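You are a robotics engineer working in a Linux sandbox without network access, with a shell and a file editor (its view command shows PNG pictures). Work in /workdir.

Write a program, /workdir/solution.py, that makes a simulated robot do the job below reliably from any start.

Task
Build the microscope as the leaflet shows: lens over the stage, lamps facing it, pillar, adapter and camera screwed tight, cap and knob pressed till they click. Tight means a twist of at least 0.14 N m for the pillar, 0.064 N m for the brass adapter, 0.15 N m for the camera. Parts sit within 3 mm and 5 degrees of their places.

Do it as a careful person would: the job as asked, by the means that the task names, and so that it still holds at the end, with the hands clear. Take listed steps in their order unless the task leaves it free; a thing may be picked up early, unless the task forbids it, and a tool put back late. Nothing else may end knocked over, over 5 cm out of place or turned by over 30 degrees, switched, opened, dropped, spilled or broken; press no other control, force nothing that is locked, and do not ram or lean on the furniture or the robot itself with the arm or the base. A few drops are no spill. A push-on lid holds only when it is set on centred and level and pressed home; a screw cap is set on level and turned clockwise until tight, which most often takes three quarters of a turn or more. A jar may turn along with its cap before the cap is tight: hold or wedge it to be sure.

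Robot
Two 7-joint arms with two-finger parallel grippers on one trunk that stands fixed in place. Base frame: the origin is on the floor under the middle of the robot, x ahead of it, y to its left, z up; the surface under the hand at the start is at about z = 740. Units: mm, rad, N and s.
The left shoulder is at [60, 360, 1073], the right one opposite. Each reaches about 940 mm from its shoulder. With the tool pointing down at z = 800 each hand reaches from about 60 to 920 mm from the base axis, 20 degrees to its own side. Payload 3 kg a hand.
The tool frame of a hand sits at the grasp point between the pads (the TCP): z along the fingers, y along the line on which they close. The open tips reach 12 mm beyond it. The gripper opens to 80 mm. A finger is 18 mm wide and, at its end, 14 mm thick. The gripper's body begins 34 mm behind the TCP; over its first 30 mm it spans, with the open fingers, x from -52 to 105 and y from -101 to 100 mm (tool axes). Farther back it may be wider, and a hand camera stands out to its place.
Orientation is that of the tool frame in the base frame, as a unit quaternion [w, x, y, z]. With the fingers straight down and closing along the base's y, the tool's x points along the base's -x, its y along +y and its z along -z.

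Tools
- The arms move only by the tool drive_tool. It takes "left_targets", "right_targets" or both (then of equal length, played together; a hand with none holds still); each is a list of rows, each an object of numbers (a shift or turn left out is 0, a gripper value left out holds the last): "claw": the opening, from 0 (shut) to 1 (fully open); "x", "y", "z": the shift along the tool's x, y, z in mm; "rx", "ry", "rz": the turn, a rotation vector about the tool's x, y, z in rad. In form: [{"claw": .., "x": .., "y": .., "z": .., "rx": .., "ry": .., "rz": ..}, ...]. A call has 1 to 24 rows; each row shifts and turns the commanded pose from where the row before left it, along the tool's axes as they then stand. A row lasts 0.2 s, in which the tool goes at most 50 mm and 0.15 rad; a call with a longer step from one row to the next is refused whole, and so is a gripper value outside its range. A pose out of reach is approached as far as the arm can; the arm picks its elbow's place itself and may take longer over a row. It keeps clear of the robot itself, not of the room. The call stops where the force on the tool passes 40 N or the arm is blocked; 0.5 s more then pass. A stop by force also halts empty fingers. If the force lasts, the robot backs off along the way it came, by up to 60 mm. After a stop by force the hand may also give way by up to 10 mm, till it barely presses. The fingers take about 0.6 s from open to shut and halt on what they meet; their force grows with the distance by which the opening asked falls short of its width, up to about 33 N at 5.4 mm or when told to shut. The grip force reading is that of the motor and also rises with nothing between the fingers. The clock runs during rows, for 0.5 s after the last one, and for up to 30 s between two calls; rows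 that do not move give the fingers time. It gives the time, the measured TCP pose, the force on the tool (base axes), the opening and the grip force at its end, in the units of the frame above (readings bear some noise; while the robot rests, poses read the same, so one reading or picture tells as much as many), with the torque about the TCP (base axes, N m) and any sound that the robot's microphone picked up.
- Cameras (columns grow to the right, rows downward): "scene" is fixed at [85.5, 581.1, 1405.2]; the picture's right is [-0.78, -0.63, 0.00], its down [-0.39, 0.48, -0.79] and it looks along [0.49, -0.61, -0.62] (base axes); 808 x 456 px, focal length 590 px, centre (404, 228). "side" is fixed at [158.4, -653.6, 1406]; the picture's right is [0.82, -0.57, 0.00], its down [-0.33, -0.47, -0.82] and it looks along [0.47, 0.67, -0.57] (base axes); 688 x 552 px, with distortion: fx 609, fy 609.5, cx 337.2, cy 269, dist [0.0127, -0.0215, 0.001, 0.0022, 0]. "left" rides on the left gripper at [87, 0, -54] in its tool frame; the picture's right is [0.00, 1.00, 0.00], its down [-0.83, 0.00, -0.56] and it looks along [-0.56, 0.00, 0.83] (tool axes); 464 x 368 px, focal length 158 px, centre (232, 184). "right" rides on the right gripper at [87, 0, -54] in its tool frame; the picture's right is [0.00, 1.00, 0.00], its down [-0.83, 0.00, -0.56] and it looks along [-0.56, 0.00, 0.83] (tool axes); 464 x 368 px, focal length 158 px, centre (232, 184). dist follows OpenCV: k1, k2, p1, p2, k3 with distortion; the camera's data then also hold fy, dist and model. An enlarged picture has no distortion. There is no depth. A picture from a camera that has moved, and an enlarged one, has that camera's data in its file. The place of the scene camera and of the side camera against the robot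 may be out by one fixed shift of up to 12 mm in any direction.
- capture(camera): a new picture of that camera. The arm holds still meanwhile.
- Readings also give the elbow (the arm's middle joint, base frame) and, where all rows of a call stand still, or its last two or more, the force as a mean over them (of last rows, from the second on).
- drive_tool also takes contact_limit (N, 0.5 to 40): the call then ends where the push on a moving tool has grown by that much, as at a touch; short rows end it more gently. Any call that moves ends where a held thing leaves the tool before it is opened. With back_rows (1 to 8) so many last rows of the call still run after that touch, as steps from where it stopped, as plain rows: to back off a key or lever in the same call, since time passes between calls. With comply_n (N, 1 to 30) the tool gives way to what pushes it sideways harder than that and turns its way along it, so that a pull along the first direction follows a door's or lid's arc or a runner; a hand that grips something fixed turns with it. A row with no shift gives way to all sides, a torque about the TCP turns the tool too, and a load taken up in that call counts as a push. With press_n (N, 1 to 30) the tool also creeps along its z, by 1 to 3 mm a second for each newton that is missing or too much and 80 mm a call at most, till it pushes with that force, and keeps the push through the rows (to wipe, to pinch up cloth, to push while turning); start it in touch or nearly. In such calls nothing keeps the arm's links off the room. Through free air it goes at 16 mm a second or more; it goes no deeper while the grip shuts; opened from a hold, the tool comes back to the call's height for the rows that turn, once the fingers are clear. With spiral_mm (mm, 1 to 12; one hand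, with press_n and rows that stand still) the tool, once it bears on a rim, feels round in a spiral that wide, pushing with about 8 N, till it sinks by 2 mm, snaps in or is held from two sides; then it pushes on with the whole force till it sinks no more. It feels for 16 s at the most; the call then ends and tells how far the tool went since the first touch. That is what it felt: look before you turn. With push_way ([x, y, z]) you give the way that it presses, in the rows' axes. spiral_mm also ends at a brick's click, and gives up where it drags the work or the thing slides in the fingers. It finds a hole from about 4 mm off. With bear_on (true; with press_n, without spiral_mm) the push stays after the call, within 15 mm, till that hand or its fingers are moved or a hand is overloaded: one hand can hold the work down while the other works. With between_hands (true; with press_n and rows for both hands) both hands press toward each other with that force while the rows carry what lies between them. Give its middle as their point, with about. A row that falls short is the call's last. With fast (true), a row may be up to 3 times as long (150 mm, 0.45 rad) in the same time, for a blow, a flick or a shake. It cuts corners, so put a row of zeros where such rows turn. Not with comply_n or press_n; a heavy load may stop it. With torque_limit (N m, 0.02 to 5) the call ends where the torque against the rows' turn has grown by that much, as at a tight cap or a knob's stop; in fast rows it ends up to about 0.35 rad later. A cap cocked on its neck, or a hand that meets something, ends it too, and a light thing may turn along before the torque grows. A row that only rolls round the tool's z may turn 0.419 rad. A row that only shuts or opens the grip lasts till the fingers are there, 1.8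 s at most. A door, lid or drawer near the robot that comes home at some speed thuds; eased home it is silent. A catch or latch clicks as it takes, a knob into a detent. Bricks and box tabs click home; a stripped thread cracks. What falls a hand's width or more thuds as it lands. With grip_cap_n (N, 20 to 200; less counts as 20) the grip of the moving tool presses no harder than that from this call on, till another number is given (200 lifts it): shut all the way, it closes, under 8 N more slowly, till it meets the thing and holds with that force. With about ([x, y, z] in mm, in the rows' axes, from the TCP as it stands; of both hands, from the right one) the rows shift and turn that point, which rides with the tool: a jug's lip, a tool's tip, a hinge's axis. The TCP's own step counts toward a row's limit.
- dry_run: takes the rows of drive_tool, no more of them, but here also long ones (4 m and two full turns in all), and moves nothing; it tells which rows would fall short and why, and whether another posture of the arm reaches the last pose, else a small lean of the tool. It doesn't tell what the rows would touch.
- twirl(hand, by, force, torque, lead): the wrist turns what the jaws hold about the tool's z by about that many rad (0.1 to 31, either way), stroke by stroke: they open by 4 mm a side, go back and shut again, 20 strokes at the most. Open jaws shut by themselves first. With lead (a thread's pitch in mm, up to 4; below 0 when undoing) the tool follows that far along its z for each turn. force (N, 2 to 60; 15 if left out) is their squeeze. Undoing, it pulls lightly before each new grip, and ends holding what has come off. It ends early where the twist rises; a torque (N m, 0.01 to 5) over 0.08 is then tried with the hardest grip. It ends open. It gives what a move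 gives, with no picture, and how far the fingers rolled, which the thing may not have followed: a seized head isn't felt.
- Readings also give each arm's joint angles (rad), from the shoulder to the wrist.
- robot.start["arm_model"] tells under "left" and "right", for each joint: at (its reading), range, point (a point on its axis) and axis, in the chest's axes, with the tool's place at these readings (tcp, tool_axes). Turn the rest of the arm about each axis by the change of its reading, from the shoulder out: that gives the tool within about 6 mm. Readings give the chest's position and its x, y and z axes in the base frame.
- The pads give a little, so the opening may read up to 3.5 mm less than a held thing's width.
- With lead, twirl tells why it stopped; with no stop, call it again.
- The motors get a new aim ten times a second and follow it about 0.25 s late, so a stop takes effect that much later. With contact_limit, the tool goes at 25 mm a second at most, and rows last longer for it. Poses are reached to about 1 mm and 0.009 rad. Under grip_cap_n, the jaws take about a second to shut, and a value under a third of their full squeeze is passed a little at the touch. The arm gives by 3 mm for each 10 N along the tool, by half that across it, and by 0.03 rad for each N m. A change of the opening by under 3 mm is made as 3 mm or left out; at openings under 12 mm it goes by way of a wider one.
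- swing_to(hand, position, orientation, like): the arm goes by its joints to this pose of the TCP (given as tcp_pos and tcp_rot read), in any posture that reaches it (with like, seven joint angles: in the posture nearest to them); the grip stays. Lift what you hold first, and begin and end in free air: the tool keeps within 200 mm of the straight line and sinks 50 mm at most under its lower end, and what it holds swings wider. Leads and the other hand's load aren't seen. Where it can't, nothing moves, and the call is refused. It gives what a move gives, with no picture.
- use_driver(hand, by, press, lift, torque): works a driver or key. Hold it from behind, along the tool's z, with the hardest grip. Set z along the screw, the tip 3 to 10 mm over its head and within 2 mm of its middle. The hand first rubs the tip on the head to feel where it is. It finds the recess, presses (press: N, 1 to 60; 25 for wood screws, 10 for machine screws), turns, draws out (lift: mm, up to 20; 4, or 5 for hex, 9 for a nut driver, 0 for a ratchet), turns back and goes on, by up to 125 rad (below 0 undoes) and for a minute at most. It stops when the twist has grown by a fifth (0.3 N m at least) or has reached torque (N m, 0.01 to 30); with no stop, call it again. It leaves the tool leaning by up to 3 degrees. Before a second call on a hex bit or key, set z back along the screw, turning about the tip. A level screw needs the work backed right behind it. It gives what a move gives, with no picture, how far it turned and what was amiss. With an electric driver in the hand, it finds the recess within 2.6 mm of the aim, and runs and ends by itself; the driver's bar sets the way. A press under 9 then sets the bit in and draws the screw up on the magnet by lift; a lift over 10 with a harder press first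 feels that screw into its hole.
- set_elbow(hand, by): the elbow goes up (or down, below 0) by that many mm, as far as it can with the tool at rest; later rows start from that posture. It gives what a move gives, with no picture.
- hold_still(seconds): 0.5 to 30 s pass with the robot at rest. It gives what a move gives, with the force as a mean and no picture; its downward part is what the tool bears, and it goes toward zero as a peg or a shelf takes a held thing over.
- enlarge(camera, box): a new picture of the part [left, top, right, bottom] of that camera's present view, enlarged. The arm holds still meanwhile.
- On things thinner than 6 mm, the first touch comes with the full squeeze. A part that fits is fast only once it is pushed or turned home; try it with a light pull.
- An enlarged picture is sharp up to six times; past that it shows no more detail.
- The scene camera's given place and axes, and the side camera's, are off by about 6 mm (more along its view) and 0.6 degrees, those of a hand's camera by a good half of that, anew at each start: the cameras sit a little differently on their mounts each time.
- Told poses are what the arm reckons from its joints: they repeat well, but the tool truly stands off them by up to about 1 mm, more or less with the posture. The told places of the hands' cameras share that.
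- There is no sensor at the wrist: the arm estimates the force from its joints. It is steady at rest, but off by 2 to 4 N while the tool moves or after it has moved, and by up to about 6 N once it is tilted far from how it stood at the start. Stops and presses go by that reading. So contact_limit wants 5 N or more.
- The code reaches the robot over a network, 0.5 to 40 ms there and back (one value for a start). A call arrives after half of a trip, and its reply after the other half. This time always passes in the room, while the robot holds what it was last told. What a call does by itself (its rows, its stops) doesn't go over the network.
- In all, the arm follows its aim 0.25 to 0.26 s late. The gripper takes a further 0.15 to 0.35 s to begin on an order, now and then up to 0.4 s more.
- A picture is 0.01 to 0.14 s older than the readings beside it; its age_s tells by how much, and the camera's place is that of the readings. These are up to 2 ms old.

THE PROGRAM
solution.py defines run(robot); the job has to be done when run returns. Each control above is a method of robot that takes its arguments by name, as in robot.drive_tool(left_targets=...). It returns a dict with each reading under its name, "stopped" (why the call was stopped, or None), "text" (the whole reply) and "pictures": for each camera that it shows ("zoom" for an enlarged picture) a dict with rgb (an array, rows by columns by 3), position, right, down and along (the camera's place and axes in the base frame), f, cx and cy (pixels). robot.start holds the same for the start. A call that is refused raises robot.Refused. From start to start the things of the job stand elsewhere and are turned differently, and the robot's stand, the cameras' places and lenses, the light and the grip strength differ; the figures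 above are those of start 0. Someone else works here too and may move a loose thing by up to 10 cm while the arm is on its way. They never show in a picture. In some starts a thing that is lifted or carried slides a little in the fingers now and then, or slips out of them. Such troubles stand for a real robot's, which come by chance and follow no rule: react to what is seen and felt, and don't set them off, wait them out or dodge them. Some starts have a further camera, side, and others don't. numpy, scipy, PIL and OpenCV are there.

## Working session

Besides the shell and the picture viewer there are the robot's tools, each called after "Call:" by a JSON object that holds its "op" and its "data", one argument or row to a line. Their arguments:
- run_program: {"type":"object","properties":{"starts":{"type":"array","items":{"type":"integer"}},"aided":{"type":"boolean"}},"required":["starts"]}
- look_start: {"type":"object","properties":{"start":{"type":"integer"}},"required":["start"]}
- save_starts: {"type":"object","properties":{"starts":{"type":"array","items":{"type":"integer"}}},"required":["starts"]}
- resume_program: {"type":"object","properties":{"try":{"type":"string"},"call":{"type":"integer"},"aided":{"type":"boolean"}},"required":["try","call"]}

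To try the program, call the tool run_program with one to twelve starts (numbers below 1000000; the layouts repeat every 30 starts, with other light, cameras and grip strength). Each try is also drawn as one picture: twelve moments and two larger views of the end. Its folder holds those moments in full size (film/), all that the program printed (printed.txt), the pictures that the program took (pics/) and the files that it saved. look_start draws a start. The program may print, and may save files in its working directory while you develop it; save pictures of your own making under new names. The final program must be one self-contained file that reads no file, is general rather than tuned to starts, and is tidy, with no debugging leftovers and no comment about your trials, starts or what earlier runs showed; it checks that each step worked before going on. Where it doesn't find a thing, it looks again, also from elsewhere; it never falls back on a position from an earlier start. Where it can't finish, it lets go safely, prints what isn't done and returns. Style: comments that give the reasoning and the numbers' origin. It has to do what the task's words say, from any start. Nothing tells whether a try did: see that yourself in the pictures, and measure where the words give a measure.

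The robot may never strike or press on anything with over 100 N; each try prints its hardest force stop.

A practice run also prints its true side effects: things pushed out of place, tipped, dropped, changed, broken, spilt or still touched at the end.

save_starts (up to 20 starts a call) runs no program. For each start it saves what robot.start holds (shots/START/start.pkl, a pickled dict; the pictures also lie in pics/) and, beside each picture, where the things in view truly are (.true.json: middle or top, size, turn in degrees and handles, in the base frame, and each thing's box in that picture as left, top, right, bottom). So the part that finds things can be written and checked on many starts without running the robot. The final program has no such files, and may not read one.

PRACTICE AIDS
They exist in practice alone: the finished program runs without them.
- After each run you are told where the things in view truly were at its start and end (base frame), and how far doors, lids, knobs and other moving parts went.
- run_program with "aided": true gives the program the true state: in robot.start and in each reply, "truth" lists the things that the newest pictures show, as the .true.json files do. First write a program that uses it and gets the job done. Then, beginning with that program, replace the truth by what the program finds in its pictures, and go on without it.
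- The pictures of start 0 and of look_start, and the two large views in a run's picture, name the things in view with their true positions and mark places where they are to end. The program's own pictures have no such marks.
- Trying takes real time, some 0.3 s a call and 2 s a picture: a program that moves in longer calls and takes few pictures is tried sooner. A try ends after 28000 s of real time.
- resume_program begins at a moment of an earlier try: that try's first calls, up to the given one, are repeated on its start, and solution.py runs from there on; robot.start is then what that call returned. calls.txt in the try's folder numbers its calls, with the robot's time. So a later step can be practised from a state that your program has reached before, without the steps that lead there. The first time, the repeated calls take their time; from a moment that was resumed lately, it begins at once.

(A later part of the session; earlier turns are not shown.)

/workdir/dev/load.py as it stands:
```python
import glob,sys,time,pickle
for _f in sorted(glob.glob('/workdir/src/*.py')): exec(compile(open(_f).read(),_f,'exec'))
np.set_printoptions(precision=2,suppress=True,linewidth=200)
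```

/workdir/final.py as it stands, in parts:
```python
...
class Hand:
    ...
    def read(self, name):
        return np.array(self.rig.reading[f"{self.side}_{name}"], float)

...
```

```bash
cd /workdir; cat src/f_hand.py src/l_steps.py
```

```text
# ----------------------------------------------------------------------------
# Moving the arms. The robot keeps clear of itself only, so each move is checked
# here against all that is known to stand in the room.
# ----------------------------------------------------------------------------

FREE_AIR = 25.0  # room kept around a swinging hand, whose path is known only roughly
HORIZON = 60.0   # room beyond this is not told apart
ROW_SHIFT, ROW_TURN, ROWS = 40.0, 0.14, 24  # just under what drive_tool takes
PARKING = {"left": (400, 500, 1150), "right": (400, -500, 1150)}  # out of the other hand's way and view
# The robot's platform with its mast and the two arms' bases.
TRUNK = Model([Box((-200, 190), (-520, 520), (0, 745), BLACK), Cylinder(90, 740, 1800, BLACK, frame=pose((-50, 0, 0)))]
              + [Cylinder(190, 740, 1000, LIGHT, frame=pose((60, y, 0))) for y in (360, -360)])


class Trouble(Exception):
    """Something went wrong that a new look and a new try may mend."""


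class Refusal(Trouble):
    """The robot would not take a call, and nothing has moved."""


class Bump(Trouble):
    """The robot ended a move because the force on the tool passed its limit."""


class Rig:
    """The robot, its newest readings, and the things in the room."""

    def __init__(self, robot):
        self.robot, self.reading = robot, dict(robot.start)
        self.random = np.random.default_rng(0)
        self.clicks = 0
        self.things = [Thing("trunk", TRUNK, np.eye(4))]
        self.hands = left, right = Hand(self, "left"), Hand(self, "right")
        left.other, right.other = right, left

    def call(self, control, **arguments):
        try:
            reply = getattr(self.robot, control)(**arguments)
        except self.robot.Refused as reason:
            raise Refusal(f"{control} was refused: {reason}") from None
        self.reading.update(reply)
        self.clicks += bool(re.search(r"heard:.*(snap|click)", reply["text"]))
        for hand in self.hands:
            if hand.held:
                hand.held.pose = hand.pose @ hand.hold
        return reply

    def rest(self, seconds=0.6):
        """The arms settle within about a second of a move's last row."""
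        self.call("hold_still", seconds=seconds)

    def known(self, but=()):
        return [thing for thing in self.things if thing.pose is not None and not thing.astray and thing not in but]


def room_left(points, wanted, tools, things):
    """For each tool pose, the least gap between the things and points that ride with the tool."""
    tools = np.asarray(tools)
    middle = (points.min(0) + points.max(0)) / 2
    reach = np.linalg.norm(points - middle, axis=1).max() + HORIZON
    middles = tools[:, :3, :3] @ middle + tools[:, :3, 3]
    room = np.full(len(tools), HORIZON)
    for thing in things:
        near = (thing.distance(middles, 0) < reach) & (room > -10)
        if near.any():
            placed = points @ tools[near, :3, :3].transpose(0, 2, 1) + tools[near, None, :3, 3]
            room[near] = np.minimum(room[near], (thing.distance(placed, HORIZON) - wanted).min(1))
    return room


class Hand:
    """One arm with its gripper, its camera, and what it holds."""

    def __init__(self, rig, side):
        self.rig, self.side, self.sign, self.other = rig, side, 1 if side == "left" else -1, None
        chest = pose(rig.reading["chest position"], np.transpose(rig.reading["chest axes"]))
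        self.arm = Arm(rig.reading["arm_model"][side], chest, self.sign)
        self.aim = self.pose              # the commanded pose, from which rows start
        self.wide = rig.reading["pictures"][side]                # the camera's data, not enlarged
        self.lens = inverse(self.pose) @ camera_pose(self.wide)  # its told pose in the tool frame
        self.mount = np.eye(4)            # its true pose in the told one
        self.cast = np.array([0, 0, 5.1])  # its colour cast and exposure, as MATERIALS counts them
        self.held = self.hold = None      # the thing in the fingers, and its pose in the tool frame
        self.dock = None                  # where and how it was taken
        self.mishaps = []                 # tool poses at which taking or placing a thing has failed
        self.leaning = False              # the last move had the arm touch something

    def read(self, name):
        return np.array(self.rig.reading[f"{self.side}_{name}"], float)

    @property
    def pose(self):
        return pose(self.read("tcp_pos"), Rotation.from_quat(np.roll(self.read("tcp_rot"), -1)).as_matrix())

    @property
    def posture(self):
        return self.read("joint angles")

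    @property
    def width(self):
        return float(self.read("width"))

    # ---- Room

    def body(self, tool=None, posture=None, opening=None):
        """The hand and the arm as things, as they stand or as they would."""
        _, (points,), (axes,) = self.arm.forward((self.posture if posture is None else posture)[None])
        shoulder, elbow, wrist, flange = points[[0, 3, 4, 6]]
        links = [Cylinder(2 * radius, -0.7 * radius, np.linalg.norm(b - a) + 0.7 * radius, LIGHT,
                          frame=pose(a, shortest_turn(Z, b - a)))
                 for a, b, radius in ((shoulder, elbow, 80), (elbow, wrist, 80), (wrist, flange, 60),
                                      (wrist, wrist - 90 * self.sign * axes[5], 58))]
        shape = hand_shape(round(self.width if opening is None else opening))[0]
        return [Thing("hand", shape, self.pose if tool is None else tool), Thing("arm", Model(links), np.eye(4))]

    def obstacles(self):
        return self.rig.known(but=[self.held]) + self.other.body()

    def room(self, tools, things, opening=None, load=None):
        """The room left at each pose for the hand, and for a load given as (model, pose in the tool frame)."""
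        _, points, wanted = hand_shape(round(self.width if opening is None else opening))
        room = room_left(points, wanted, tools, things)
        if load:
            room = np.minimum(room, room_left(apply(load[1], load[0].shell), 0.0, tools, things))
        return room

    def arm_room(self, postures, things):
        centres, radii = self.arm.links(np.asarray(postures))
        return np.min([(thing.distance(centres, 150) - radii).min(1) for thing in things], axis=0)

    @property
    def load(self):
        return (self.held.model, self.hold) if self.held else None

    def way_out(self, tool, posture, way, things, opening=None, load=None):
        """The straight path from a pose into free air as (poses, postures), or None if it gets tighter on the way."""
        distances = np.r_[0:20:4, 20:330:12]
        path = np.array([shifted(tool, unit(way) * d) for d in distances])
        room = self.room(path, things, opening, load)
        free = np.flatnonzero(room >= FREE_AIR + 3)
        if not len(free) or room[:free[0] + 1].min() < min(room[0] - 0.7, 1.5):
            return None
        path = path[:free[0] + 1]
        postures = self.arm.follow(posture, path)
        if postures is None:
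            return None
        arm_room = self.arm_room(postures, things)
        return (path, postures) if arm_room.min() > min(arm_room[0] - 3, 0) else None

    # ---- Moves

    def _order(self, control, aim, **arguments):
        """Send a move and keep track of where the robot aims. Raises on the stops that nobody asked for."""
        start, leant = self.pose, self.leaning
        reply = self.rig.call(control, **arguments)
        stop, self.leaning = reply["stopped"] or "", "leant on" in reply["text"]
        self.aim = self.pose if stop or "press_n" in arguments else aim
        if self.held and ("left the tool" in stop or self.width < 0.5 * self.dock.grip.width):
            raise self.lose()
        if self.leaning and not leant:  # the way that it came is the only one known to be free
            self.mishaps.append(self.dock.at @ self.dock.grip.tool if self.held else self.pose)
            way = (start - self.pose)[:3, 3]
            self.move(shifted(self.pose, unit(way) * min(np.linalg.norm(way), 30)), step=10)
            raise Trouble(f"the {self.side} arm touched something")
        if "passed its limit" in stop or "blocked" in stop:
            raise Bump(f"the {self.side} hand ran into something")
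        gap, twist = pose_gap(self.pose, self.aim)
        if gap > 20 or "out of reach" in reply["text"] and (gap > 4 or twist > 0.05):
            self.aim = self.pose
            raise Trouble(f"the {self.side} hand fell {gap:.0f} mm short of its aim")
        return stop

    def lose(self):
        part, self.held = self.held, None
        part.astray = True
        return Trouble(f"the {part.name} slipped out of the {self.side} hand")

    def drive(self, rows, aim, **options):
        return self._order("drive_tool", aim, **{f"{self.side}_targets": rows}, **options)

    def follow(self, path, **options):
        """Pass through poses that lie a row apart. Gives the reason if a limit ended the move."""
        for first in range(0, len(path), ROWS):
            poses = [self.aim, *path[first:first + ROWS]]
            steps = [inverse(a) @ b for a, b in zip(poses, poses[1:])]
            rows = [dict(zip(("x", "y", "z", "rx", "ry", "rz"), np.r_[s[:3, 3], turn_vector(s[:3, :3])].round(5).tolist()))
                    for s in steps]
            stop = self.drive(rows, poses[-1], **options)
            if stop:
                return stop
        return ""

    def move(self, goal, step=ROW_SHIFT, linger=0, **options):
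        """Go straight to a pose, and stay there for some rows."""
        start = self.aim
        shift, spin = goal[:3, 3] - start[:3, 3], turn_vector(start[:3, :3].T @ goal[:3, :3])
        count = max(1, math.ceil(np.linalg.norm(shift) / step), math.ceil(np.linalg.norm(spin) / ROW_TURN))

        def between(share):
            return pose(start[:3, 3] + share * shift, start[:3, :3] @ turn(share * spin))

        stop = self.follow([between(min(1, (i + 1) / count)) for i in range(count + linger)], **options)
        if "row's line" in stop:  # after a touch the robot aims at the nearest point of its way
            self.aim = between((self.aim[:3, 3] - start[:3, 3]) @ shift / max(shift @ shift, 1e-6))
        return stop

    def grip(self, *openings):
        """Pass through openings. A knock of the fingers only halts them, and they would go on with the next move."""
        rows = [{"claw": float(np.clip(opening / FULL_OPENING, 0, 1))} for opening in openings]
        for _ in range(2):
            with contextlib.suppress(Bump):
                return self.drive(rows, self.aim)
            rows = rows[-1:]
        self.drive([{"claw": min(1.0, (self.width + 8) / FULL_OPENING)}], self.aim)
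        raise Trouble(f"the {self.side} hand's fingers are blocked")

    def shut_on(self, width):
        """Shut in the least steps that the gripper makes, so that the first finger to touch doesn't knock the part."""
        self.grip(*[width + step for step in (6, 3, 0, -3) if width + step < self.width - 2], 0)

    def release(self, opening):
        """What is left of the arm's spring kicks the part, so it is kept caged between the pads for a moment."""
        width, self.held = self.width, None
        self.grip(width - 3, width, width + 3)
        self.rig.rest()
        self.grip(max(opening, width + 6))

    def swing(self, tool, posture):
        quaternion = np.roll(Rotation.from_matrix(tool[:3, :3]).as_quat(), 1)
        self._order("swing_to", tool, hand=self.side, position=tool[:3, 3].tolist(), orientation=quaternion.tolist(),
                    like=posture.tolist())

    def back_off(self, first=Z):
        """Leave a tight place in a straight line, the given way if that is clear."""
        things, back = self.obstacles(), -self.aim[:3, 2]
        for way in (first, Z, back, Z + back, Z - X, -X, Z + Y, Z - Y, Y, -Y):
            found = np.linalg.norm(way) > 0.1 and self.way_out(self.aim, self.posture, way, things, load=self.load)
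            if found:
                if len(found[0]) > 1:
                    self.move(found[0][-1], step=25)
                return
        self.move(shifted(self.aim, unit(first) * 60), step=10, contact_limit=10)

    def _leg(self, a, b, things, slack):
        """The way between two postures with all joints in step, as (poses, postures, room); None if it isn't clear."""
        postures = np.linspace(a, b, 3 + int(np.abs(b - a).max() / 0.05))
        tools = self.arm.forward(postures)[0]
        if self.arm_room(postures, things).min() < slack[1]:
            return None
        room = self.room(tools, things, load=self.load)
        return (tools, postures, room) if room.min() >= slack[0] else None

    def _route(self, goal):
        """Clear legs to a posture, by A* over raised copies of both ends and random postures near them."""
        things, ends = self.obstacles(), np.array([self.posture, goal])
        tools = self.arm.forward(ends)[0]
        slack = (min(FREE_AIR - 5, self.room(tools, things, load=self.load).min() - 2),
                 min(10, self.arm_room(ends, things).min() - 5))
        stops = list(ends) + [self.parked()[1]]
        for tool, posture in zip(tools, ends):
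            for way in (Z, Z - X):
                raised = self.arm.follow(posture, [shifted(tool, way * d) for d in (50, 110, 190)])
                stops += [] if raised is None else list(raised)
        for extra in (0, 40):
            blend = self.rig.random.uniform(size=(extra, 1))
            noise = self.rig.random.normal(size=(extra, 7)) * 0.35 - 0.25 * np.eye(7)[1]
            stops += list(np.clip(blend * ends[0] + (1 - blend) * ends[1] + noise, self.arm.low, self.arm.high))
            queue, reached = [(0.0, 0.0, 0, 0)], {}
            while queue and 1 not in reached:
                _, cost, stop, before = heapq.heappop(queue)
                leg = stop not in reached and (stop == 0 or self._leg(stops[before], stops[stop], things, slack))
                if leg:
                    reached[stop] = reached[before] + [leg] if stop else []
                    for i, posture in enumerate(stops):
                        so_far = cost + np.linalg.norm(posture - stops[stop]) + 0.2
                        heapq.heappush(queue, (so_far + np.linalg.norm(goal - posture), so_far, i, stop))
            if 1 in reached:
                return reached[1]
        raise Trouble(f"no clear way for the {self.side} arm")

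    def travel(self, tool, posture):
        """Go through free air to a pose, in swings so short that a straight path would be clear as well."""
        self.back_off()
        swings = []
        for tools, postures, room in self._route(posture):
            places, first = tools[:, :3, 3], 0
            while first < len(places) - 1:
                last = len(places) - 1
                while last > first + 1:
                    chord = np.linspace(places[first], places[last], last - first + 1)
                    bulge = np.linalg.norm(places[first:last + 1] - chord, axis=1)
                    if (bulge < 0.7 * room[first:last + 1]).all():
                        break
                    last -= 1
                swings.append((tools[first + 1:last + 1], postures[last]))
                first = last
        swings[-1][0][-1] = tool  # the arm model is good to a millimetre only
        for tools, goal in swings:
            try:
                self.swing(tools[-1], goal)
            except Refusal:
                for waypoint in tools:
                    self.move(waypoint)

    @functools.lru_cache(maxsize=None)
    def parked(self):
        tool = pose(PARKING[self.side], tool_axes(0))
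        return tool, self.arm.solve([tool])[0][0]

    def park(self):
        if pose_gap(self.pose, self.parked()[0])[0] > 20:
            self.travel(*self.parked())
# ----------------------------------------------------------------------------
# The leaflet's steps
# ----------------------------------------------------------------------------

RIDERS = (FOCUS_ARM, LENS, ADAPTER, CAMERA)  # the focus arm swings freely about the pillar, and these with it
SLIDES = {SLEEVE: (0, 10, 20, 30), LAMP: (0, 3, 6)}  # heights over the seat at which these may be left to slide home


class Step:
    """A part and its seat in the frame of its mate. Entry is the height over the seat at which the two first meet.

    Click is the force that presses the part home. A thread is (length, turns, push, twist): the part is turned with
    that push till the twist has grown by that much."""

    def __init__(self, part, mate, seat, entry, click=None, thread=None):
        self.part, self.mate, self.offset, self.entry, self.click, self.thread = part, mate, seat, entry, click, thread
        self.free = part.model.round or bool(thread)  # it may sit at any yaw
        self.fast = False  # it has clicked or come tight
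        self.turned = 0.0  # how far it has been screwed on

    @property
    def seat(self):
        return self.mate.pose @ self.offset

    def seat_near(self, at):
        """The seat, turned to the yaw of the given pose if that is free."""
        seat = self.seat
        return pose(seat[:3, 3], shortest_turn(at[:3, 2], seat[:3, 2]) @ at[:3, :3]) if self.free else seat

    def likely(self):
        """The poses in which the part may be found on its mate."""
        yaws = [0] if self.part.model.round else range(-45, 46, 9)
        return [self.seat @ pose(rotation=turn(Z * yaw * DEG)) for yaw in yaws]

    def places(self, grip):
        """Options for docks at the seat. On the focus arm the pads close across the arm, so that they centre it."""
        model, seat = self.part.model, self.seat
        yaws = range(0, 360, 15) if self.free else [0]
        if self.free and model in RIDERS:
            yaws = 90 - heading(grip.tool[:3, 1]) / DEG + np.array([0, 180])
        return [(seat @ pose(height * Z, turn(Z * yaw * DEG)), grip, 0.4 * i)
                for yaw in yaws for i, height in enumerate(SLIDES.get(model, [0])) if grip.builds]

    def misfit(self):
        """How the part lies to its seat: off the axis, above it, and the angle. The focus arm's swing is left out."""
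        model, seat = self.part.model, self.seat
        off = max((inverse(seat) @ twin for twin in twins(model, self.part.pose)), key=lambda t: t[2, 2])
        angle = angle_between(off[:3, 2], Z) if self.free or model is FOCUS_ARM else pose_gap(np.eye(4), off)[1]
        shift = apply(off, model.middle * Z) - model.middle * Z
        return math.hypot(shift[0], shift[1]), shift[2], angle

    def engaged(self):
        """Whether the part is on its mate, if perhaps not home."""
        aside, above, angle = self.misfit()
        return aside < 3 + self.part.model.radius * angle / 2 and -3 < above < min(self.entry - 2, 30) and angle < 8 * DEG


def leaflet_steps(bench):
    """The leaflet's order. The seats follow from the parts' sizes, the threads' turns from their length and pitch.

    The lens turns in its ring unless it is pushed down, by 0.011 N m for each newton: 27 N hold it against
    0.3 N m, twice what the camera needs, and beyond that it slips, which spares the threads."""
    foot, part = bench.foot, {p.name: p for p in bench.parts}
    lamps = sorted((p for p in bench.parts if p.model is LAMP), key=lambda p: 0 if p.pose is None else -p.middle[1])
    pillar = part["pillar"]
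    return [Step(part["disc"], foot, pose(-4.7 * Z), 4.7),
            *[Step(lamp, foot, pose((0, side * SOCKET_Y, 1.5), turn(-side * 90 * DEG * Z)), 13.5)
              for lamp, side in zip(lamps, (1, -1))],
            Step(part["knob"], foot, pose((*SHAFT, 2)), 9, click=18),
            Step(pillar, foot, pose((PILLAR_X, 0, 4)), 11.6, thread=(6, 4, 8, 0.3)),
            Step(part["sleeve"], pillar, np.eye(4), 178),
            Step(part["focus arm"], pillar, pose(70 * Z), 108),
            Step(part["cap"], pillar, pose(170 * Z), 8, click=20),
            Step(part["lens"], part["focus arm"], pose((-PILLAR_X, 0, RING_TOP - 55)), 55),
            Step(part["adapter"], part["lens"], pose(67 * Z), 6, thread=(2, 3, 27, 0.18)),
            Step(part["camera"], part["adapter"], pose(30 * Z), 6, thread=(2, 3, 27, 0.18))]
```

```bash
cd /workdir; cat src/k_handle.py src/j_grips.py
```

```text
# ----------------------------------------------------------------------------
# Taking, putting down and handing over
# ----------------------------------------------------------------------------

TOUCH = 8.0  # N; the force reading is off by up to 4 N while the arm moves
GIVE = 0.4   # mm by which arm, pads and microscope give for each newton of push


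def glance(bench, hand, part, shift, twist):
    """Measure anew, from where the hand stands, a part that may be off by that much. Gives whether it was there."""
    hand.rig.rest()
    view, before = snap(hand, apply(part.pose, part.model.shell), 20), part.pose
    share, _ = fit_edges(part, [view], bench.scenery(), np.repeat([shift, twist], 3), (2 * shift + 1, 2, *FINE))
    if share < 0.8 * SURE:
        part.pose = before
    return share >= 0.8 * SURE


def approach(bench, part, dock):
    """Bring the fingers to the part, after a last look: it may have been moved while the arm was on its way."""
    hand = dock.hand
    hand.back_off()
    hand.grip(dock.opening)
    hand.mishaps.append(dock.at @ dock.grip.tool)  # till it has gone well
    hand.travel(*dock.empty)
    if not glance(bench, hand, part, 1.2, min(0.02, 0.6 / part.model.radius)):
        raise Trouble(f"the {part.name} is not where it was")
    if hand.other.held is part:
        hand.other.hold = inverse(hand.other.pose) @ part.pose
    tool = part.pose @ dock.grip.tool
    hand.move(shifted(dock.empty[0], (tool - dock.at @ dock.grip.tool)[:3, 3]))
    hand.move(tool, contact_limit=TOUCH)
    if pose_gap(hand.pose, tool)[0] > 3:
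        if not hand.other.held:  # another part may have been moved here
            search_bench(bench, but=part)
        raise Trouble(f"the fingers met something on their way to the {part.name}")


def take(bench, part, dock):
    hand, giver = dock.hand, dock.hand.other
    part.pose = dock.at
    if giver.held is part:
        giver.hold = inverse(giver.pose) @ part.pose
    approach(bench, part, dock)
    # The closing pads draw the part to their middle.
    hold = inverse(hand.pose) @ part.pose
    hold[1, 3] -= apply(hold, dock.grip.tool[:3, 3])[1]
    hand.shut_on(dock.grip.width)
    if not -4.5 < hand.width - dock.grip.width < 2:  # the pads give by up to 3.5 mm
        hand.grip(dock.opening)
        raise Trouble(f"the fingers closed on something other than the {part.name}")
    hand.held, hand.hold, hand.dock, giver.held = part, hold, dock, None
    hand.mishaps.pop()


def lift(hand):
    hand.move(shifted(hand.aim, 10 * Z), step=5)
    hand.move(shifted(hand.aim, (hand.dock.loaded[0][2, 3] - hand.aim[2, 3]) * Z), step=25)


def check_hold(bench, hand):
    """Measure how the part lies in the fingers. Gives whether it has slid so far that the grip is another one.

    Between the pads it is freest to slide along them and to pivot about the closing line."""
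    part, tool, dock = hand.held, hand.pose, hand.dock
    model, expected = part.model, part.pose
    lever = part.middle - tool[:3, 3]
    shifts = [np.r_[axis * size, 0, 0, 0] for axis, size in zip(tool[:3, :3].T, (2, 1, 2))]
    turns = [np.r_[np.cross(axis, lever), axis] * size for axis, size in zip(tool[:3, :3].T, (0.02, 0.05, 0.02))]
    spread = np.transpose(shifts + turns)
    hand.rig.rest()
    views = [snap(hand, apply(expected, model.shell), 20)]
    share, _ = fit_edges(part, views, bench.scenery(), spread, (4, 2.5, *FINE))
    if share < SURE + 0.2:
        guesses = [tool @ pose(slide, turn(Y * angle * DEG)) @ hand.hold
                   for angle in range(-72, 73, 8) for slide in (0 * Z, 7 * Z, 7 * X, -7 * X)]
        views.append(snap(hand, apply(expected, model.shell), 20 + 0.5 * model.radius))
        share = bench.best_fit(part, [part.pose] + guesses, views, spread)
    if share < (0.8 if model.alike_poses(part.pose, expected, 3, 0.06) else 1.05) * SURE:
        part.pose = expected
        raise Trouble(f"it doesn't show how the {part.name} lies in the fingers")
    hand.hold = inverse(tool) @ part.pose
    if model.alike_poses(hand.hold, inverse(dock.grip.tool), 3.5, 0.06):
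        return False
    builds = dock.grip.builds and model.twist(hand.hold[:3, :3], dock.grip.tool[:3, :3].T) < 15 * DEG
    dock.grip = Grip(inverse(hand.hold), dock.grip.width, builds=builds)
    return True


def carry(hand, options):
    """Bring the held part over the best of the options for a dock."""
    hand.other.park()
    dock = next(docks(hand, hand.held, options), None)
    if not dock:
        raise Trouble(f"there is no way to put the {hand.held.name} in its place")
    hand.dock = dock
    hand.mishaps.append(dock.at @ dock.grip.tool)
    hand.travel(*dock.loaded)
    hand.mishaps.pop()
    return dock


def let_go(hand):
    hand.move(hand.pose, linger=1)  # aiming at where it stands eases the arm
    hand.release(hand.dock.opening)
    hand.back_off(-hand.aim[:3, 2])


def put_down(hand, spots):
    """Rest the held part at one of the (pose, cost), feeling for the ground."""
    dock = carry(hand, [(at, hand.dock.grip, cost) for at, cost in spots])
    tool = dock.at @ inverse(hand.hold)
    if not hand.move(shifted(tool, 8 * Z), step=5, contact_limit=TOUCH):
        hand.move(shifted(tool, -3 * Z), step=2, contact_limit=0.75 * TOUCH)
    let_go(hand)


def free_spots(bench, part, down=-Z):
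    """Poses with that side down on the bare board, at any yaw clear of other things; near and roomy ones first."""
    model, attitude = part.model, shortest_turn(down, -Z)
    shell = (model.shell - model.middle) @ attitude.T
    radius, base = np.linalg.norm(shell[:, :2], axis=1).max(), attitude @ model.middle + shell[:, 2].min() * Z
    grid = np.array([(x, y, BOARD_TOP) for x in range(-110, 141, 18) for y in range(-288, 289, 18)])
    middles = apply(bench.board.pose, grid)
    level = np.abs(bench.floor(middles[:, None] + circle(16) * (radius + 3)) - middles[:, 2:]).max(1) < 1
    # Lifted a little, points tell the room to the sides wherever something is nearer than the board under them.
    rings = np.linspace(0, radius + 40, 14)
    probes = middles[:, None, None] + rings[:, None, None] * circle(24) + 7 * Z
    blocked = np.min([thing.distance(probes, 10) for thing in bench.rig.known(but=[part])], axis=0).min(2) < 6
    room = np.where(blocked, rings, rings[-1]).min(1) - radius
    costs = (np.linalg.norm(middles - part.middle, axis=1) + 6 * (40 - room)
             + 100 * ((grid[:, 0] > 60) & (np.abs(grid[:, 1]) < 180)))  # beside the pillar the hand has little room
    return [pose(middles[i] - base, attitude) for i in np.argsort(costs)
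            if level[i] and room[i] > 5 and not bench.behind_foot(middles[i])]


def spun(model, at, cost=0.0):
    """The pose turned about the upright through the part's middle, every 30 degrees, as spots to put it down at."""
    return [(model.changed(at, np.r_[np.zeros(5), yaw * DEG]), cost) for yaw in range(0, 360, 30)]


def lay_aside(bench, hand, clear_of=None):
    """Put the held part down in a free place: upright if it stands, else on a side, else as it hangs in the fingers.
    If it was in another part's way, it goes farther from that than the hand is wide."""
    part, spots = hand.held, []
    sides = [Y, -Y, -X] if part.model is LAMP else [-Z] if part.model is FOCUS_ARM else [-Z, X, -X]
    hand.back_off()
    for rank, down in enumerate(sides + [-part.pose[2, :3]]):
        free = [at for at in free_spots(bench, part, down)
                if not clear_of or np.linalg.norm(at[:3, 3] - clear_of.middle) > 170]
        for i, at in enumerate(free[:16]):
            spots += spun(part.model, at, 1.5 * min(rank, 1) + 3 * (rank == len(sides)) + 0.05 * i)
    put_down(hand, spots)


def find_drag(bench, part):
    """A dock for the fingertips on top of a part that lies too close to others to be gripped, and the shortest level
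    shift after which it could be. As dragging is rough, the shift goes a little farther."""
    model, at, things = part.model, part.pose, bench.rig.known(but=[part])
    shell = apply(at, model.shell)
    offs = np.linalg.norm((shell - part.middle)[:, :2], axis=1)
    top = np.append(part.middle[:2], shell[offs < offs.min() + 12, 2].max() + TIP + 3)
    presses = [(at, Grip(inverse(at) @ pose(top, tool_axes(yaw * DEG)), 0), 0) for yaw in range(-90, 91, 30)]
    for length, way, hand in itertools.product((8, 20, 40, 65, 100), circle(12), nearer_hands(bench.rig, top)):
        shift = way * (length + 15)
        path = np.array([shifted(at, share * shift) for share in np.linspace(0, 1, 12)])
        room = room_left(model.shell + 3 * at[2, :3], 0.0, path, things)  # lifted, so that the ground doesn't count
        x, y, _ = apply(inverse(bench.table.pose), top + shift)
        on_table = min(x - TABLE.low[0], TABLE.high[1] - y) > model.radius
        if room.min() < min(room[0], 1.5) - 0.5 or not on_table:
            continue
        if next(pick_ups(hand, part, shifted(at, way * length), steepest=20 * DEG), None):
            for dock in docks(hand, part, presses, lift=False):
                tools = path @ dock.grip.tool
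                postures = hand.arm.follow(dock.posture, tools)
                if postures is not None and min(hand.room(tools, things, 0).min(), hand.arm_room(postures, things).min()) > 1:
                    return dock, shift
    return None


def drag(bench, part, dock, shift):
    """The pads grip better than the board does, so a part that they press on slides along with them."""
    hand, dock.opening = dock.hand, 0
    hand.other.park()
    approach(bench, part, dock)
    hand.move(shifted(hand.aim, -8 * Z), step=2, contact_limit=0.75 * TOUCH)
    hand.move(shifted(hand.aim, -GIVE * TOUCH * Z))
    hand.move(shifted(hand.aim, shift), step=3, contact_limit=2 * TOUCH)
    hand.aim, part.pose = hand.pose, shifted(part.pose, shift)
    hand.back_off()
    hand.grip(FULL_OPENING)


def fits_beside(grip, other):
    """Whether two hands can hold a part with these grips, and open."""
    shapes = [hand_shape(round(g.width + 10)) for g in (grip, other)]
    between = inverse(grip.tool) @ other.tool
    return all((model.distance(apply(t, points)) - wanted).min() > 3
               for (model, _, _), (_, points, wanted), t in zip(shapes, shapes[::-1], (between, inverse(between))))


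def find_meeting(bench, giver, part, grip, other):
    """Docks for both hands at a part in the air. The tools form a V, low over the board in case the part falls."""
    taker, things = giver.other, bench.rig.known(but=[part])
    across = unit(grip.tool[:3, 2] - other.tool[:3, 2])
    down = unit(grip.tool[:3, 2] + other.tool[:3, 2] - 0.01 * np.cross(across, np.cross(across, grip.tool[:3, 0])))
    level = (np.column_stack([giver.sign * X, -giver.sign * Y, -Z]) @ np.array([np.cross(across, down), across, down]))
    options = np.array(list(itertools.product((-70, 10), (-200, -100, 0, 100), (130, 190, 250, 310),
                                              (0, -0.3, 0.3), (0, -0.5, -1.0, 0.4), (0, -0.4, 0.4))))
    places = apply(bench.board.pose, options[:, :3])
    costs = options[:, 2] / 150 + np.abs(places[:, 1]) / 200 + np.abs(options[:, 3:]).sum(1) * 0.6
    order = np.argsort(costs)[:500]
    rotations = Rotation.from_rotvec(options[order, 3:]).as_matrix() @ level
    ats = np.array([pose(place - rotation @ part.model.middle, rotation) for place, rotation in zip(places[order], rotations)])
    found = []
    for batch in np.array_split(np.arange(len(ats)), 5):
        for hand, g in ((taker, other), (giver, grip)):
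            batch = batch[hand.room(ats[batch] @ g.tool, things, g.width + 14, (part.model, inverse(g.tool))) >= FREE_AIR + 3]
            postures = dict(zip(batch, hand.arm.solve(ats[batch] @ g.tool)))
            batch = batch[[bool(postures[i]) for i in batch]]
        for i in batch:
            at = ats[i]
            taking = find_dock(taker, part, at, other, False, giver.body(at @ grip.tool, postures[i][0], grip.width))
            giving = taking and find_dock(giver, part, at, grip, False,
                                          taker.body(at @ other.tool, taking.posture, other.width))
            if giving:
                strain = giver.arm.strain(giving.posture) + taker.arm.strain(taking.posture)
                found.append((costs[order[i]] + strain, giving, taking))
            if len(found) == 6:
                break
        if found:
            return min(found, key=lambda entry: entry[0])[1:]
    return None


def hand_over(bench, giving, taking):
    giver, part = giving.hand, giving.hand.held
    giver.travel(giving.at @ giving.grip.tool, giving.posture)
    if check_hold(bench, giver):
        raise Trouble(f"the {part.name} has slid in the fingers")
    giver.move(giving.at @ inverse(giver.hold))
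    take(bench, part, taking)
    giver.release(giving.opening)
    giver.move(shifted(giver.aim, (giving.empty[0] - giving.at @ giving.grip.tool)[:3, 3]), step=20)
    giver.park()
# ----------------------------------------------------------------------------
# Grips, and the ways to and from them
# ----------------------------------------------------------------------------

# Where each part can be taken: a point between the pads, the width there, the yaws of the closing line, and the tilts
# with which it can be built in from there. Most parts go in from straight above, so that they can be pressed and
# turned. A lamp only drops in and may be held aslant; the sleeve is held from the side, as the pillar passes through.
ASLANT = range(-75, 76, 15)
BITES = {
    DISC: [((0, 0, 8), 58, [0], [0])],
    KNOB: [((0, 0, 11), 21.7, [0], [0])],
    PILLAR: [((0, 0, 151), 25, [0], [0]), ((0, 0, 95), 25, [0], [])],
    SLEEVE: [((0, 0, 60), 36, [0], [-90, -75, 75, 90]), ((0, 0, 25), 36, [0], [])],
    FOCUS_ARM: [((-PILLAR_X - 23.2 * math.cos(a * DEG), 23.2 * math.sin(a * DEG), 9), 9.6, [90 - a, 270 - a], [0])
                for a in (30, -30)] + [((-36, 0, 16), 52, [0, 180], []), ((0, 0, 20), 42, [0, 180], [])],
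    CAP: [((0, 0, 10), 30, [0], [0])],
    LENS: [((0, 0, 63), 50, [0], [0]), ((0, 0, 40), 39.8, [0], []), ((0, 0, 22), 39.8, [0], [])],
    ADAPTER: [((0, 0, 19), 34, [0], [0]), ((0, 0, 6), 34, [0], [])],
    CAMERA: [((0, 0, 32), 44, [0], [0]), ((0, 0, 19), 44, [0], [])],
    LAMP: [((0, 0, 50), 17.5, [0, 180], ASLANT), ((0, 0, 23), 17.5, [0, 90, 180, 270], ASLANT)]}
LENGTHWISE = {LAMP: 61}  # end to end, for when it lies with its side against something
LEAST_ROOM = 0.8  # between the open fingers and anything else; they have to reach to a millimetre from the ground
STEEPEST = 80 * DEG  # beyond this lean of the tool the wrist meets the table


class Grip:
    """A way to hold a part: the tool's pose in the part's frame."""

    def __init__(self, tool, width, tilt=0, cost=0.0, builds=False):
        self.tool, self.width, self.tilt, self.cost, self.builds = tool, width, tilt, cost, builds


@functools.lru_cache(maxsize=None)
def grips(model):
    """Each bite with the tool tilted every 15 degrees about the closing line, and drawn back by up to 10 mm."""
    found, bites = [], [(pose(point), *rest) for point, *rest in BITES[model]]
    if model in LENGTHWISE:
        bites.append((pose(LENGTHWISE[model] / 2 * Z, ACROSS), LENGTHWISE[model], [0, 180], []))
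    for frame, width, yaws, building in bites:
        _, hand, wanted = hand_shape(round(width + 2))
        for yaw, tilt, back in itertools.product(yaws, range(-165, 181, 15), (0, 2.5, 5, 7.5, 10)):
            tool = frame @ pose(rotation=tool_axes(yaw * DEG, tilt * DEG)) @ pose(-back * Z)
            if (model.distance(apply(tool, hand)) - wanted).min() > 0:
                found.append(Grip(tool, width, tilt, 0.04 * abs(back - 4), tilt in building))
    return found


def twins(model, at):
    """The poses that can't be told from this one; a round part's first has its y level, for fingers to close along."""
    spins = [0.0]
    if model.round:
        spins = heading(at[2]) * (abs(at[2, 2]) < 0.99) + np.arange(0, 360, 15) * DEG
    return [at @ pose(model.middle, turn(Z * spin) @ same) @ pose(-model.middle) for same in model.alike for spin in spins]


class Dock:
    """A hand at a part. Its straight ways, with open fingers and with the part, end at a (pose, posture) in free air."""

    def __init__(self, hand, at, grip, opening, posture, empty, loaded, cost):
        self.hand, self.at, self.grip, self.opening, self.posture, self.cost = hand, at, grip, opening, posture, cost
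        self.empty, self.loaded = [way and (way[0][-1], way[1][-1]) for way in (empty, loaded)]


def find_dock(hand, part, at, grip, lift=True, also=()):
    """The dock for a part at a pose, or None if there is no room or no reach. The other hand is taken to be away."""
    tool, things = at @ grip.tool, hand.rig.known(but=[part]) + list(also)
    if any(np.less(pose_gap(tool, failed), (12, 0.4)).all() for failed in hand.mishaps):
        return None
    for spare in (14, 8):
        opening = min(grip.width + spare, FULL_OPENING)
        room, higher = hand.room([tool, shifted(tool, 8 * Z)], things, opening)
        if room >= LEAST_ROOM:
            break
    if room < LEAST_ROOM or hand.room([tool], things, grip.width)[0] < LEAST_ROOM:
        return None
    with_part = things + [Thing(part.name, part.model, at)]
    up = at[:3, 2] if at[2, 2] > math.cos(5 * DEG) else Z  # a seat may lean a little
    for posture in hand.arm.solve([tool])[0]:
        if hand.arm_room([posture], things)[0] < 0:
            continue
        empty = (hand.way_out(tool, posture, -tool[:3, 2], with_part, opening)
                 or hand.way_out(tool, posture, Z, with_part, opening))
        loaded = empty and lift and hand.way_out(tool, posture, up, things, grip.width, (part.model, inverse(grip.tool)))
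        if empty and (loaded or not lift):
            # The ground is always near, so the room to the sides is judged a little higher up.
            cost = hand.arm.strain(posture) + 0.25 * max(0, 9 - higher) + 0.1 * (14 - spare)
            return Dock(hand, at, grip, opening, posture, empty, loaded, cost)
    return None


def docks(hand, part, options, wanted=lambda grip: True, lift=True, steepest=STEEPEST):
    """The docks for options (pose, grip, cost), the best first; each is worked out only when its turn may have come."""
    queue = []
    for i, (at, grip, cost) in enumerate(options):
        axes = at[:3, :3] @ grip.tool[:3, :3]
        if -axes[2, 2] > math.cos(steepest):
            queue.append((cost + grip.cost + 0.8 * math.acos(min(1, -axes[2, 2])) + 0.2 * (1 - axes[1, 1]), i, None))
    heapq.heapify(queue)
    while queue:
        cost, i, dock = heapq.heappop(queue)
        if dock:
            yield dock
        elif wanted(options[i][1]):
            dock = find_dock(hand, part, *options[i][:2], lift)
            if dock:
                heapq.heappush(queue, (cost + max(0, dock.cost - 0.15), i, dock))


def pick_ups(hand, part, at, wanted=lambda grip: True, **limits):
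    options = [(twin, grip, 0) for twin in twins(part.model, at) for grip in grips(part.model)]
    return docks(hand, part, options, wanted, **limits)
```

```bash
cd /workdir; cat dev/popexp.py dev/xl.sh dev/wrap.py; cat solution.py; cat dev/rel.py
```

```text
"""grip/release cycles on the built stack (aided, resumed with the part in the fingers)"""
import sys,numpy as np,math,collections,traceback
from scipy.spatial.transform import Rotation as R_
w=lambda a:(a+180)%360-180
class Exp:
    def __init__(s,robot,side,key,W):
        s.r,s.side,s.key,s.W=robot,side,key,W; s.rep=robot.start; s.f=open('log.txt','w'); s.aim=s.pose; s.home=s.pose; s.res=collections.defaultdict(list)
        s.call('capture',camera='scene'); s.c0=s.centre(); s.y0=s.t[key]['yaw']
    def log(s,*a): print(*a,file=s.f,flush=True)
    def call(s,name,**k):
        s.rep={**s.rep,**getattr(s.r,name)(**k)}; t=s.rep['truth']; t=t['things'] if isinstance(t,dict) else t; s.t={x['name']:x for x in t}
        if s.rep['stopped']: s.aim=s.pose; s.stops+=1
    stops=0
    @property
    def pose(s):
        T=np.eye(4); T[:3,3]=s.rep[s.side+'_tcp_pos']; T[:3,:3]=R_.from_quat(np.roll(s.rep[s.side+'_tcp_rot'],-1)).as_matrix(); return T
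    def centre(s): return np.array(s.t[s.key]['centre'])
    def state(s):
        y=lambda k:s.t[k]['yaw'] if k in s.t else 0
        return np.array([y('pillar')-y('microscope foot'),y('brass adapter')-y('zoom lens'),(y('camera')-y('brass adapter'))*(s.key=='camera'),y('zoom lens'),2*y('focus arm')])
    def rows(s,rows,**k): s.call('drive_tool',**{s.side+'_targets':rows},**k)
    def claw(s,*o,**k):
        s.rows([{'claw':float(np.clip(x/80,0,1))} for x in o],**k)
        if s.rep['stopped']: s.rows([{'claw':float(np.clip(o[-1]/80,0,1))}],**k)
    def move(s,G,linger=0,**k):
        d=np.linalg.inv(s.aim)@G; v=R_.from_matrix(d[:3,:3]).as_rotvec(); n=max(1,math.ceil(np.linalg.norm(v)/0.14),math.ceil(np.linalg.norm(d[:3,3])/10)); rows=[]; last=np.eye(4)
        for i in range(1,n+1):
            T=np.eye(4); T[:3,3]=d[:3,3]*i/n; T[:3,:3]=R_.from_rotvec(v*i/n).as_matrix(); e=np.linalg.inv(last)@T; last=T
            rows.append(dict(zip(('x','y','z','rx','ry','rz'),np.r_[e[:3,3],R_.from_matrix(e[:3,:3]).as_rotvec()].round(5).tolist())))
        s.aim=G; s.rows(rows+[{}]*linger,**k)
    def at(s,yaw=0,shift=(0,0,0)):
        T=s.home.copy(); T[:3,:3]=T[:3,:3]@R_.from_rotvec([0,0,-math.radians(yaw)]).as_matrix(); T[:3,3]+=shift; return T
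    def timed(s,tag,f):
        a=s.state(); k=s.stops; f(); d=w(s.state()-a); s.res[tag].append((int(np.abs(d).max()),int(d[0]),int(d[1]),s.stops-k))
    def over(s):
        d=s.centre()-s.c0; d[2]=0; d*=np.linalg.norm(d)>1.5
        s.move(s.at((s.t[s.key]['yaw']-s.y0+45)%90-45 if s.key=='camera' else 0,d))
    def report(s):
        for k,v in s.res.items():
            v=np.array(v); s.log('%-22s n%d pops %d stops %d'%(k,len(v),(v[:,0]>2).sum(),v[:,3].sum()),[int(x) for x in v[:,0] if x>2],'P',[int(x) for x in v[:,1] if abs(x)>1],'A',[int(x) for x in v[:,2] if abs(x)>1])
    def line(s,tag):
        np.set_printoptions(precision=1,suppress=True,linewidth=200); c=lambda k:np.array(s.t[k]['centre']).astype(int)
        ax=np.degrees(s.pose[:2,2])
        s.log('%-16s'%tag,s.state().astype(int),'hand',s.pose[:3,3]-s.home[:3,3],'aim',s.aim[:3,3]-s.home[:3,3],'F',np.array(s.rep[s.side+'_wrist_force']).round().astype(int),'w%.1f'%s.rep[s.side+'_width'],'cam',c(s.key),s.t[s.key]['tilt'],'lens',c('zoom lens'),'pil',c('pillar')[:2],'STOP' if s.rep['stopped'] else '')
    def up(s,h,yaw=0,shift=(0,0,0)): return s.at(yaw,np.array(shift)-s.home[:3,2]*h)
    def push(s,force):
        axis=-s.home[:3,2]; s.move(s.aim,linger=2); F=lambda:np.array(s.rep[s.side+'_mean force']); f0=F(); start=s.pose; across=np.eye(3)-np.outer(axis,axis)
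        for _ in range(8):
            felt=F()-f0; missing=force-felt@axis; aside=across@(0.3*felt-(s.pose-start)[:3,3])
            if missing<3 and np.linalg.norm(aside)<1.2: break
            G=s.aim.copy(); G[:3,3]+=0.8*aside*(felt@axis>3)-axis*0.4*np.clip(missing,0,12); s.move(G,linger=3)
    def spin(s,deg,**k):
        G=s.aim.copy(); G[:3,:3]=G[:3,:3]@R_.from_rotvec([0,0,-math.radians(deg)]).as_matrix(); s.move(G,**k)
cat $(ls -d /workdir/runs/* | tail -1)/log.txt | sed -E 's/ +/ /g; s/\[ /[/g; s/\. / /g; s/\.\]/]/g; s/ \]/]/g; s/ w[0-9.]+ / /' | cut -c1-${1:-170}
"""development wrapper: logs and records a run of the program in src"""
import sys; sys.path.insert(0,'/workdir/dev')
exec(open('/workdir/dev/load.py').read())
from rec import Rec
import traceback
_run=run; G=globals(); S={}
def desc(k): t=k.at@k.grip.tool; return '%s tilt%d z%.0f lean%.0f yaw%.0f o%.0f c%.1f'%(k.hand.side[0],k.grip.tilt,k.grip.tool[2,3],np.degrees(angle_between(t[:3,2],-Z)),np.degrees(heading(t[:3,1]))-90,k.opening-k.grip.width,k.cost)
def show(a):
    if isinstance(a,Dock): return desc(a)
    if isinstance(a,Step): a=a.part
    if isinstance(a,Thing): return a.name+(' None' if a.pose is None else ' %s t%.0f'%(a.middle.round(1),np.degrees(angle_between(a.pose[:3,2],Z))))
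    if isinstance(a,Hand): return a.side[0]
    if isinstance(a,(bool,int,float,np.bool_,np.floating)): return '%.2f'%a
    return ''
def traced(name,after=False):
    f=G[name]
    def g(*a,**k):
        if not after: S['R'].log(name,*filter(None,map(show,a)))
        r=f(*a,**k)
        if after: S['R'].log(name,*filter(None,map(show,a)),'->',show(r))
        return r
    G[name]=g
for n in 'take put_down hand_over insert screw regrip search_bench search_around lay_aside centre_lens drag make_room survey'.split():
    if n in G: traced(n)
for n in 'locate lower'.split(): traced(n,True)
def delta(a,b,m):
    return '%s %s'%((apply(b,m.middle)-apply(a,m.middle)).round(1),np.degrees(turn_vector(b[:3,:3]@a[:3,:3].T)).round(1))
def moved(name,pick):
    f=G[name]
    def g(*a,**k):
        t=pick(a); p=t.pose; r=f(*a,**k); S['R'].log('   ~',name,t.name,delta(p,t.pose,t.model),'%.2f'%S.get('share',0)); return r
    G[name]=g
_fit=fit_edges
def fit_edges(*a,**k):
    r=_fit(*a,**k); S['share']=r[0]; return r
_ms=measure_swing
def measure_swing(B,h):
    _ms(B,h); S['R'].log('   ~ swing %.1f mm'%(swing_of(B)*90))
_bf=Bench.best_fit
def best_fit(*a,**k):
    S['share']=r=_bf(*a,**k); return r
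Bench.best_fit=best_fit
_push=push
def push(hand,axis,force):
    _push(hand,axis,force); S['R'].log('   push',hand.read('mean force').round(),hand.pose[:3,3].round(1))
moved('glance',lambda a:a[2]); moved('sight_rider',lambda a:a[2]); moved('check_hold',lambda a:a[1].held)
_refit=Bench.refit
def refit(B,t,v):
    p=t.pose; _refit(B,t,v); S['R'].log('   ~ refit',t.name,delta(p,t.pose,t.model),'%.2f'%S.get('share',0))
Bench.refit=refit
_order=Hand._order
def order(s,control,aim,**k):
    try: return _order(s,control,aim,**k)
    finally:
        st=s.rig.reading.get('stopped'); heard=re.search(r'heard:[^\n|]*',s.rig.reading.get('text',''))
        if st or heard or 'press_n' in k: S['R'].log('   !',s.side[0],s.pose[:3,3].round(1),'F',s.read('wrist_force').round(),'w%.1f'%s.width,(st or '')[:70],heard.group(0) if heard else '')
Hand._order=order
_build=build_in
def build_in(bench,step,attempt):
    S['bench']=bench
    pickle.dump(state(bench),open('state_%04d.pkl'%S['R'].n,'wb')); S['R'].log('=====',step.part.name,'cpu%.0f'%(time.process_time()-S['R'].cpu)); _build(bench,step,attempt)
def state(B):
    return dict(things=[(t.name,t.pose,t.margin,t.astray,t in B.fixed) for t in B.fixed[:4]+B.parts],hands=[(h.mount,h.cast,h.lens,{k:v for k,v in h.wide.items()}) for h in B.rig.hands],arm=B.rig.reading['arm_model'],order=[B.parts.index(s.part) for s in S['steps']],fast=[(s.fast,s.turned) for s in S['steps']])
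def restore(B,st):
    for t,(n,p,m,a,f) in zip(B.fixed[:4]+B.parts,st['things']):
        t.pose,t.margin,t.astray=p,m,a
        if f and t not in B.fixed: B.fixed.append(t)
    for h,(m,c,l,w) in zip(B.rig.hands,st['hands']): h.mount,h.cast,h.lens,h.wide=m,c,l,w
_steps=leaflet_steps
def leaflet_steps(B):
    S['steps']=_steps(B); return list(S['steps'])
def run(robot):
    R=S['R']=Rec(robot); G['print']=R.log
    try: _run(R)
    except Exception: R.log(traceback.format_exc())
    R.log('end cpu%.0f'%(time.process_time()-R.cpu))

def resume(robot,folder,n,upto=None):
    """go on from a saved state"""
    import types
    st=pickle.load(open('/workdir/runs/%s/state_%04d.pkl'%(folder,n),'rb'))
    with open('/workdir/runs/%s/calls.pkl'%folder,'rb') as h: first=pickle.load(h)[2]
    start={**first,**robot.start}; start['arm_model']=first['arm_model']
    from rec import pics
    start['pictures']=pics(first)['pictures']
    class P:
        Refused=robot.Refused
        def __getattr__(s,k): return getattr(robot,k)
    p=P(); p.start=start
    R=S['R']=Rec(p); G['print']=R.log
    try:
        B=Bench(Rig(R)); restore(B,st); steps=leaflet_steps(B)
        for s,i in zip(steps,st['order']): s.part=B.parts[i]; s.fast=s.part in B.fixed
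        for s,(f,t) in zip(steps,st.get('fast',[])): s.fast,s.turned=f,t
        for s in [s for s in steps[:upto] if s.part not in B.fixed]+[s for s in steps if s.part.model in (LAMP,CAMERA) and not upto]:
            if not persist(B,steps,functools.partial(build_in,B,s)): break
        persist(B,steps,lambda _:[h.park() for h in B.rig.hands])
    except Exception: R.log(traceback.format_exc())
    R.log('end')

def undo_test(robot):
    """aided: after the build, turn the camera anticlockwise under growing pushes and see which joint gives"""
    run0(robot); B=S['bench']; R=S['R']; step=S['steps'][-1]
    def yaws(tag):
        r=R.capture(camera='scene'); t=r['truth']; t=t['things'] if isinstance(t,dict) else t
        R.log('TRUE',tag,{x['name']:x['yaw'] for x in t if any(k in x['name'] for k in('lens','adapter','camera'))})
    try:
        yaws('end')
        hand=regrip(B,step); part=step.part
        frame=pose(part.pose[:3,3],step.seat_near(part.pose)[:3,:3]); axis=frame[:3,2]; held=inverse(frame)@hand.pose
        low,high=stroke_ends(hand,frame); R.log('ends',low,high)
        hand.follow(arc(hand,frame,low)); yaw=low; yaws('wound')
        for force in (8,12,16,20,24,28):
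            with contextlib.suppress(Bump):
                push(hand,axis,force+1.5)
                hand.follow(arc(hand,pose((hand.aim@inverse(held))[:3,3],frame[:3,:3]),14*DEG),)
            yaw+=14*DEG; yaws('push %d F %.0f'%(force,hand.read('wrist_force')[2]))
            with contextlib.suppress(Bump): hand.move(frame@pose(rotation=turn(Z*yaw))@held,linger=1)
        let_go(hand)
    except Exception: R.log(traceback.format_exc())
run0=run
exec(open('/workdir/dev/popexp.py').read())
def run(robot):
    e=Exp(robot,'right','camera',44.); W=43.8; rng=np.random.default_rng(1)
    try:
        e.line('start'); e.claw(W-3,W,W+3); e.claw(60); e.line('released')
        e.move(e.up(40)); e.claw(14); 
        for i in range(9):
            d=e.centre()-e.c0; d[2]=0; d=d+rng.normal(size=3)*[.7,.7,0]
            e.move(e.up(27,20,d),linger=1); e.move(e.up(22,20,d),linger=1); e.line('touch')
            e.push(22); e.line('  pushed')
            e.spin(-40,linger=1); e.line('  turned')
            e.move(e.up(23,-20,d),linger=1); e.move(e.up(28,-20,d),linger=1); e.line('  off')
    except Exception: e.log(traceback.format_exc())
    e.report()
"""relative yaws of the threads in an aided run: python3 dev/rel.py 036_start138"""
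import sys,ast,re
for run in sys.argv[1:]:
    d='/workdir/runs/'+run; rows=[(int(l.split(' ',1)[0]),ast.literal_eval(l.split(' ',1)[1])) for l in open(d+'/truth.txt')]
    marks=[(int(re.match(r'\[(\d+)',l).group(1)),l) for l in open(d+'/log.txt') if re.search(r'\] (screw|centre_lens|   push|Trouble)',l)]
    w=lambda a:(a+180)%360-180
    for a,b,key in(('pillar','microscope foot','pillar'),('brass adapter','zoom lens','adapter'),('camera','brass adapter','camera')):
        n0=[n for n,l in marks if 'screw' in l and key in l][0]; out=[]; last=None
        ev=sorted([(n,0,t) for n,t in rows if n>=n0-5 and a in t and b in t]+[(n,1,l) for n,l in marks if n>=n0],key=lambda e:e[:2])
        for n,k,t in ev:
            if k: out.append('P' if 'push' in t else 'C' if 'centre' in t else 'T' if 'Trouble' in t else 'S'); continue
            r=w(t[a]-t[b])
            if last is None or r!=last: out.append('%d'%r)
            last=r
        print(run[-8:],key,' '.join(out))
```

```bash
cd /workdir; cp -r src src_ctx9; cat > dev/build.py <<'EOF'
import glob
head='''"""Builds the microscope that the leaflet shows, with two arms and their cameras.

Every part is modelled by simple solids. Colour tells roughly where a part lies, and its edges in enlarged pictures
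from the hands tell exactly. The same solids serve to choose grips and to keep the arms clear of everything. Each step
of the leaflet is then: find the part, take it (turning it over or handing it on if need be), line it up by sight,
put it in by feel, press or screw it home, and inspect it. Whatever goes wrong raises Trouble, after which the step is
taken up again from a new look. Lengths are in mm, angles in rad, forces in N; poses are 4 x 4 matrices.
"""
'''
src='\n\n'.join(open(f).read().strip('\n')+'\n' for f in sorted(glob.glob('/workdir/src/*.py')))
open('/workdir/final.py','w').write(head+'\n'+src)
EOF
python3 dev/build.py; cp solution.py dev/exp039.py; cp final.py solution.py; python3 -c "import solution; print('ok')"; awk 'length>120' solution.py | wc -l; sed -n 1,30p solution.py; python3 -m pyflakes solution.py 2>&1 | head
```

```text
ok
20
"""Builds the microscope that the leaflet shows, with two arms and their cameras.

Every part is modelled by simple solids. Colour tells roughly where a part lies, and its edges in enlarged pictures
from the hands tell exactly. The same solids serve to choose grips and to keep the arms clear of everything. Each step
of the leaflet is then: find the part, take it (turning it over or handing it on if need be), line it up by sight,
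put it in by feel, press or screw it home, and inspect it. Whatever goes wrong raises Trouble, after which the step is
taken up again from a new look. Lengths are in mm, angles in rad, forces in N; poses are 4 x 4 matrices.
"""

import contextlib
import functools
import heapq
import itertools
import math
import re

import cv2
import numpy as np
from scipy.spatial.transform import Rotation

# ----------------------------------------------------------------------------
# Geometry. Poses are 4 x 4 matrices; lengths are mm, angles rad unless named.
# ----------------------------------------------------------------------------

X, Y, Z = np.eye(3)
DEG = math.pi / 180


def unit(v):
    v = np.asarray(v, float)
python3.13: No module named pyflakes
```

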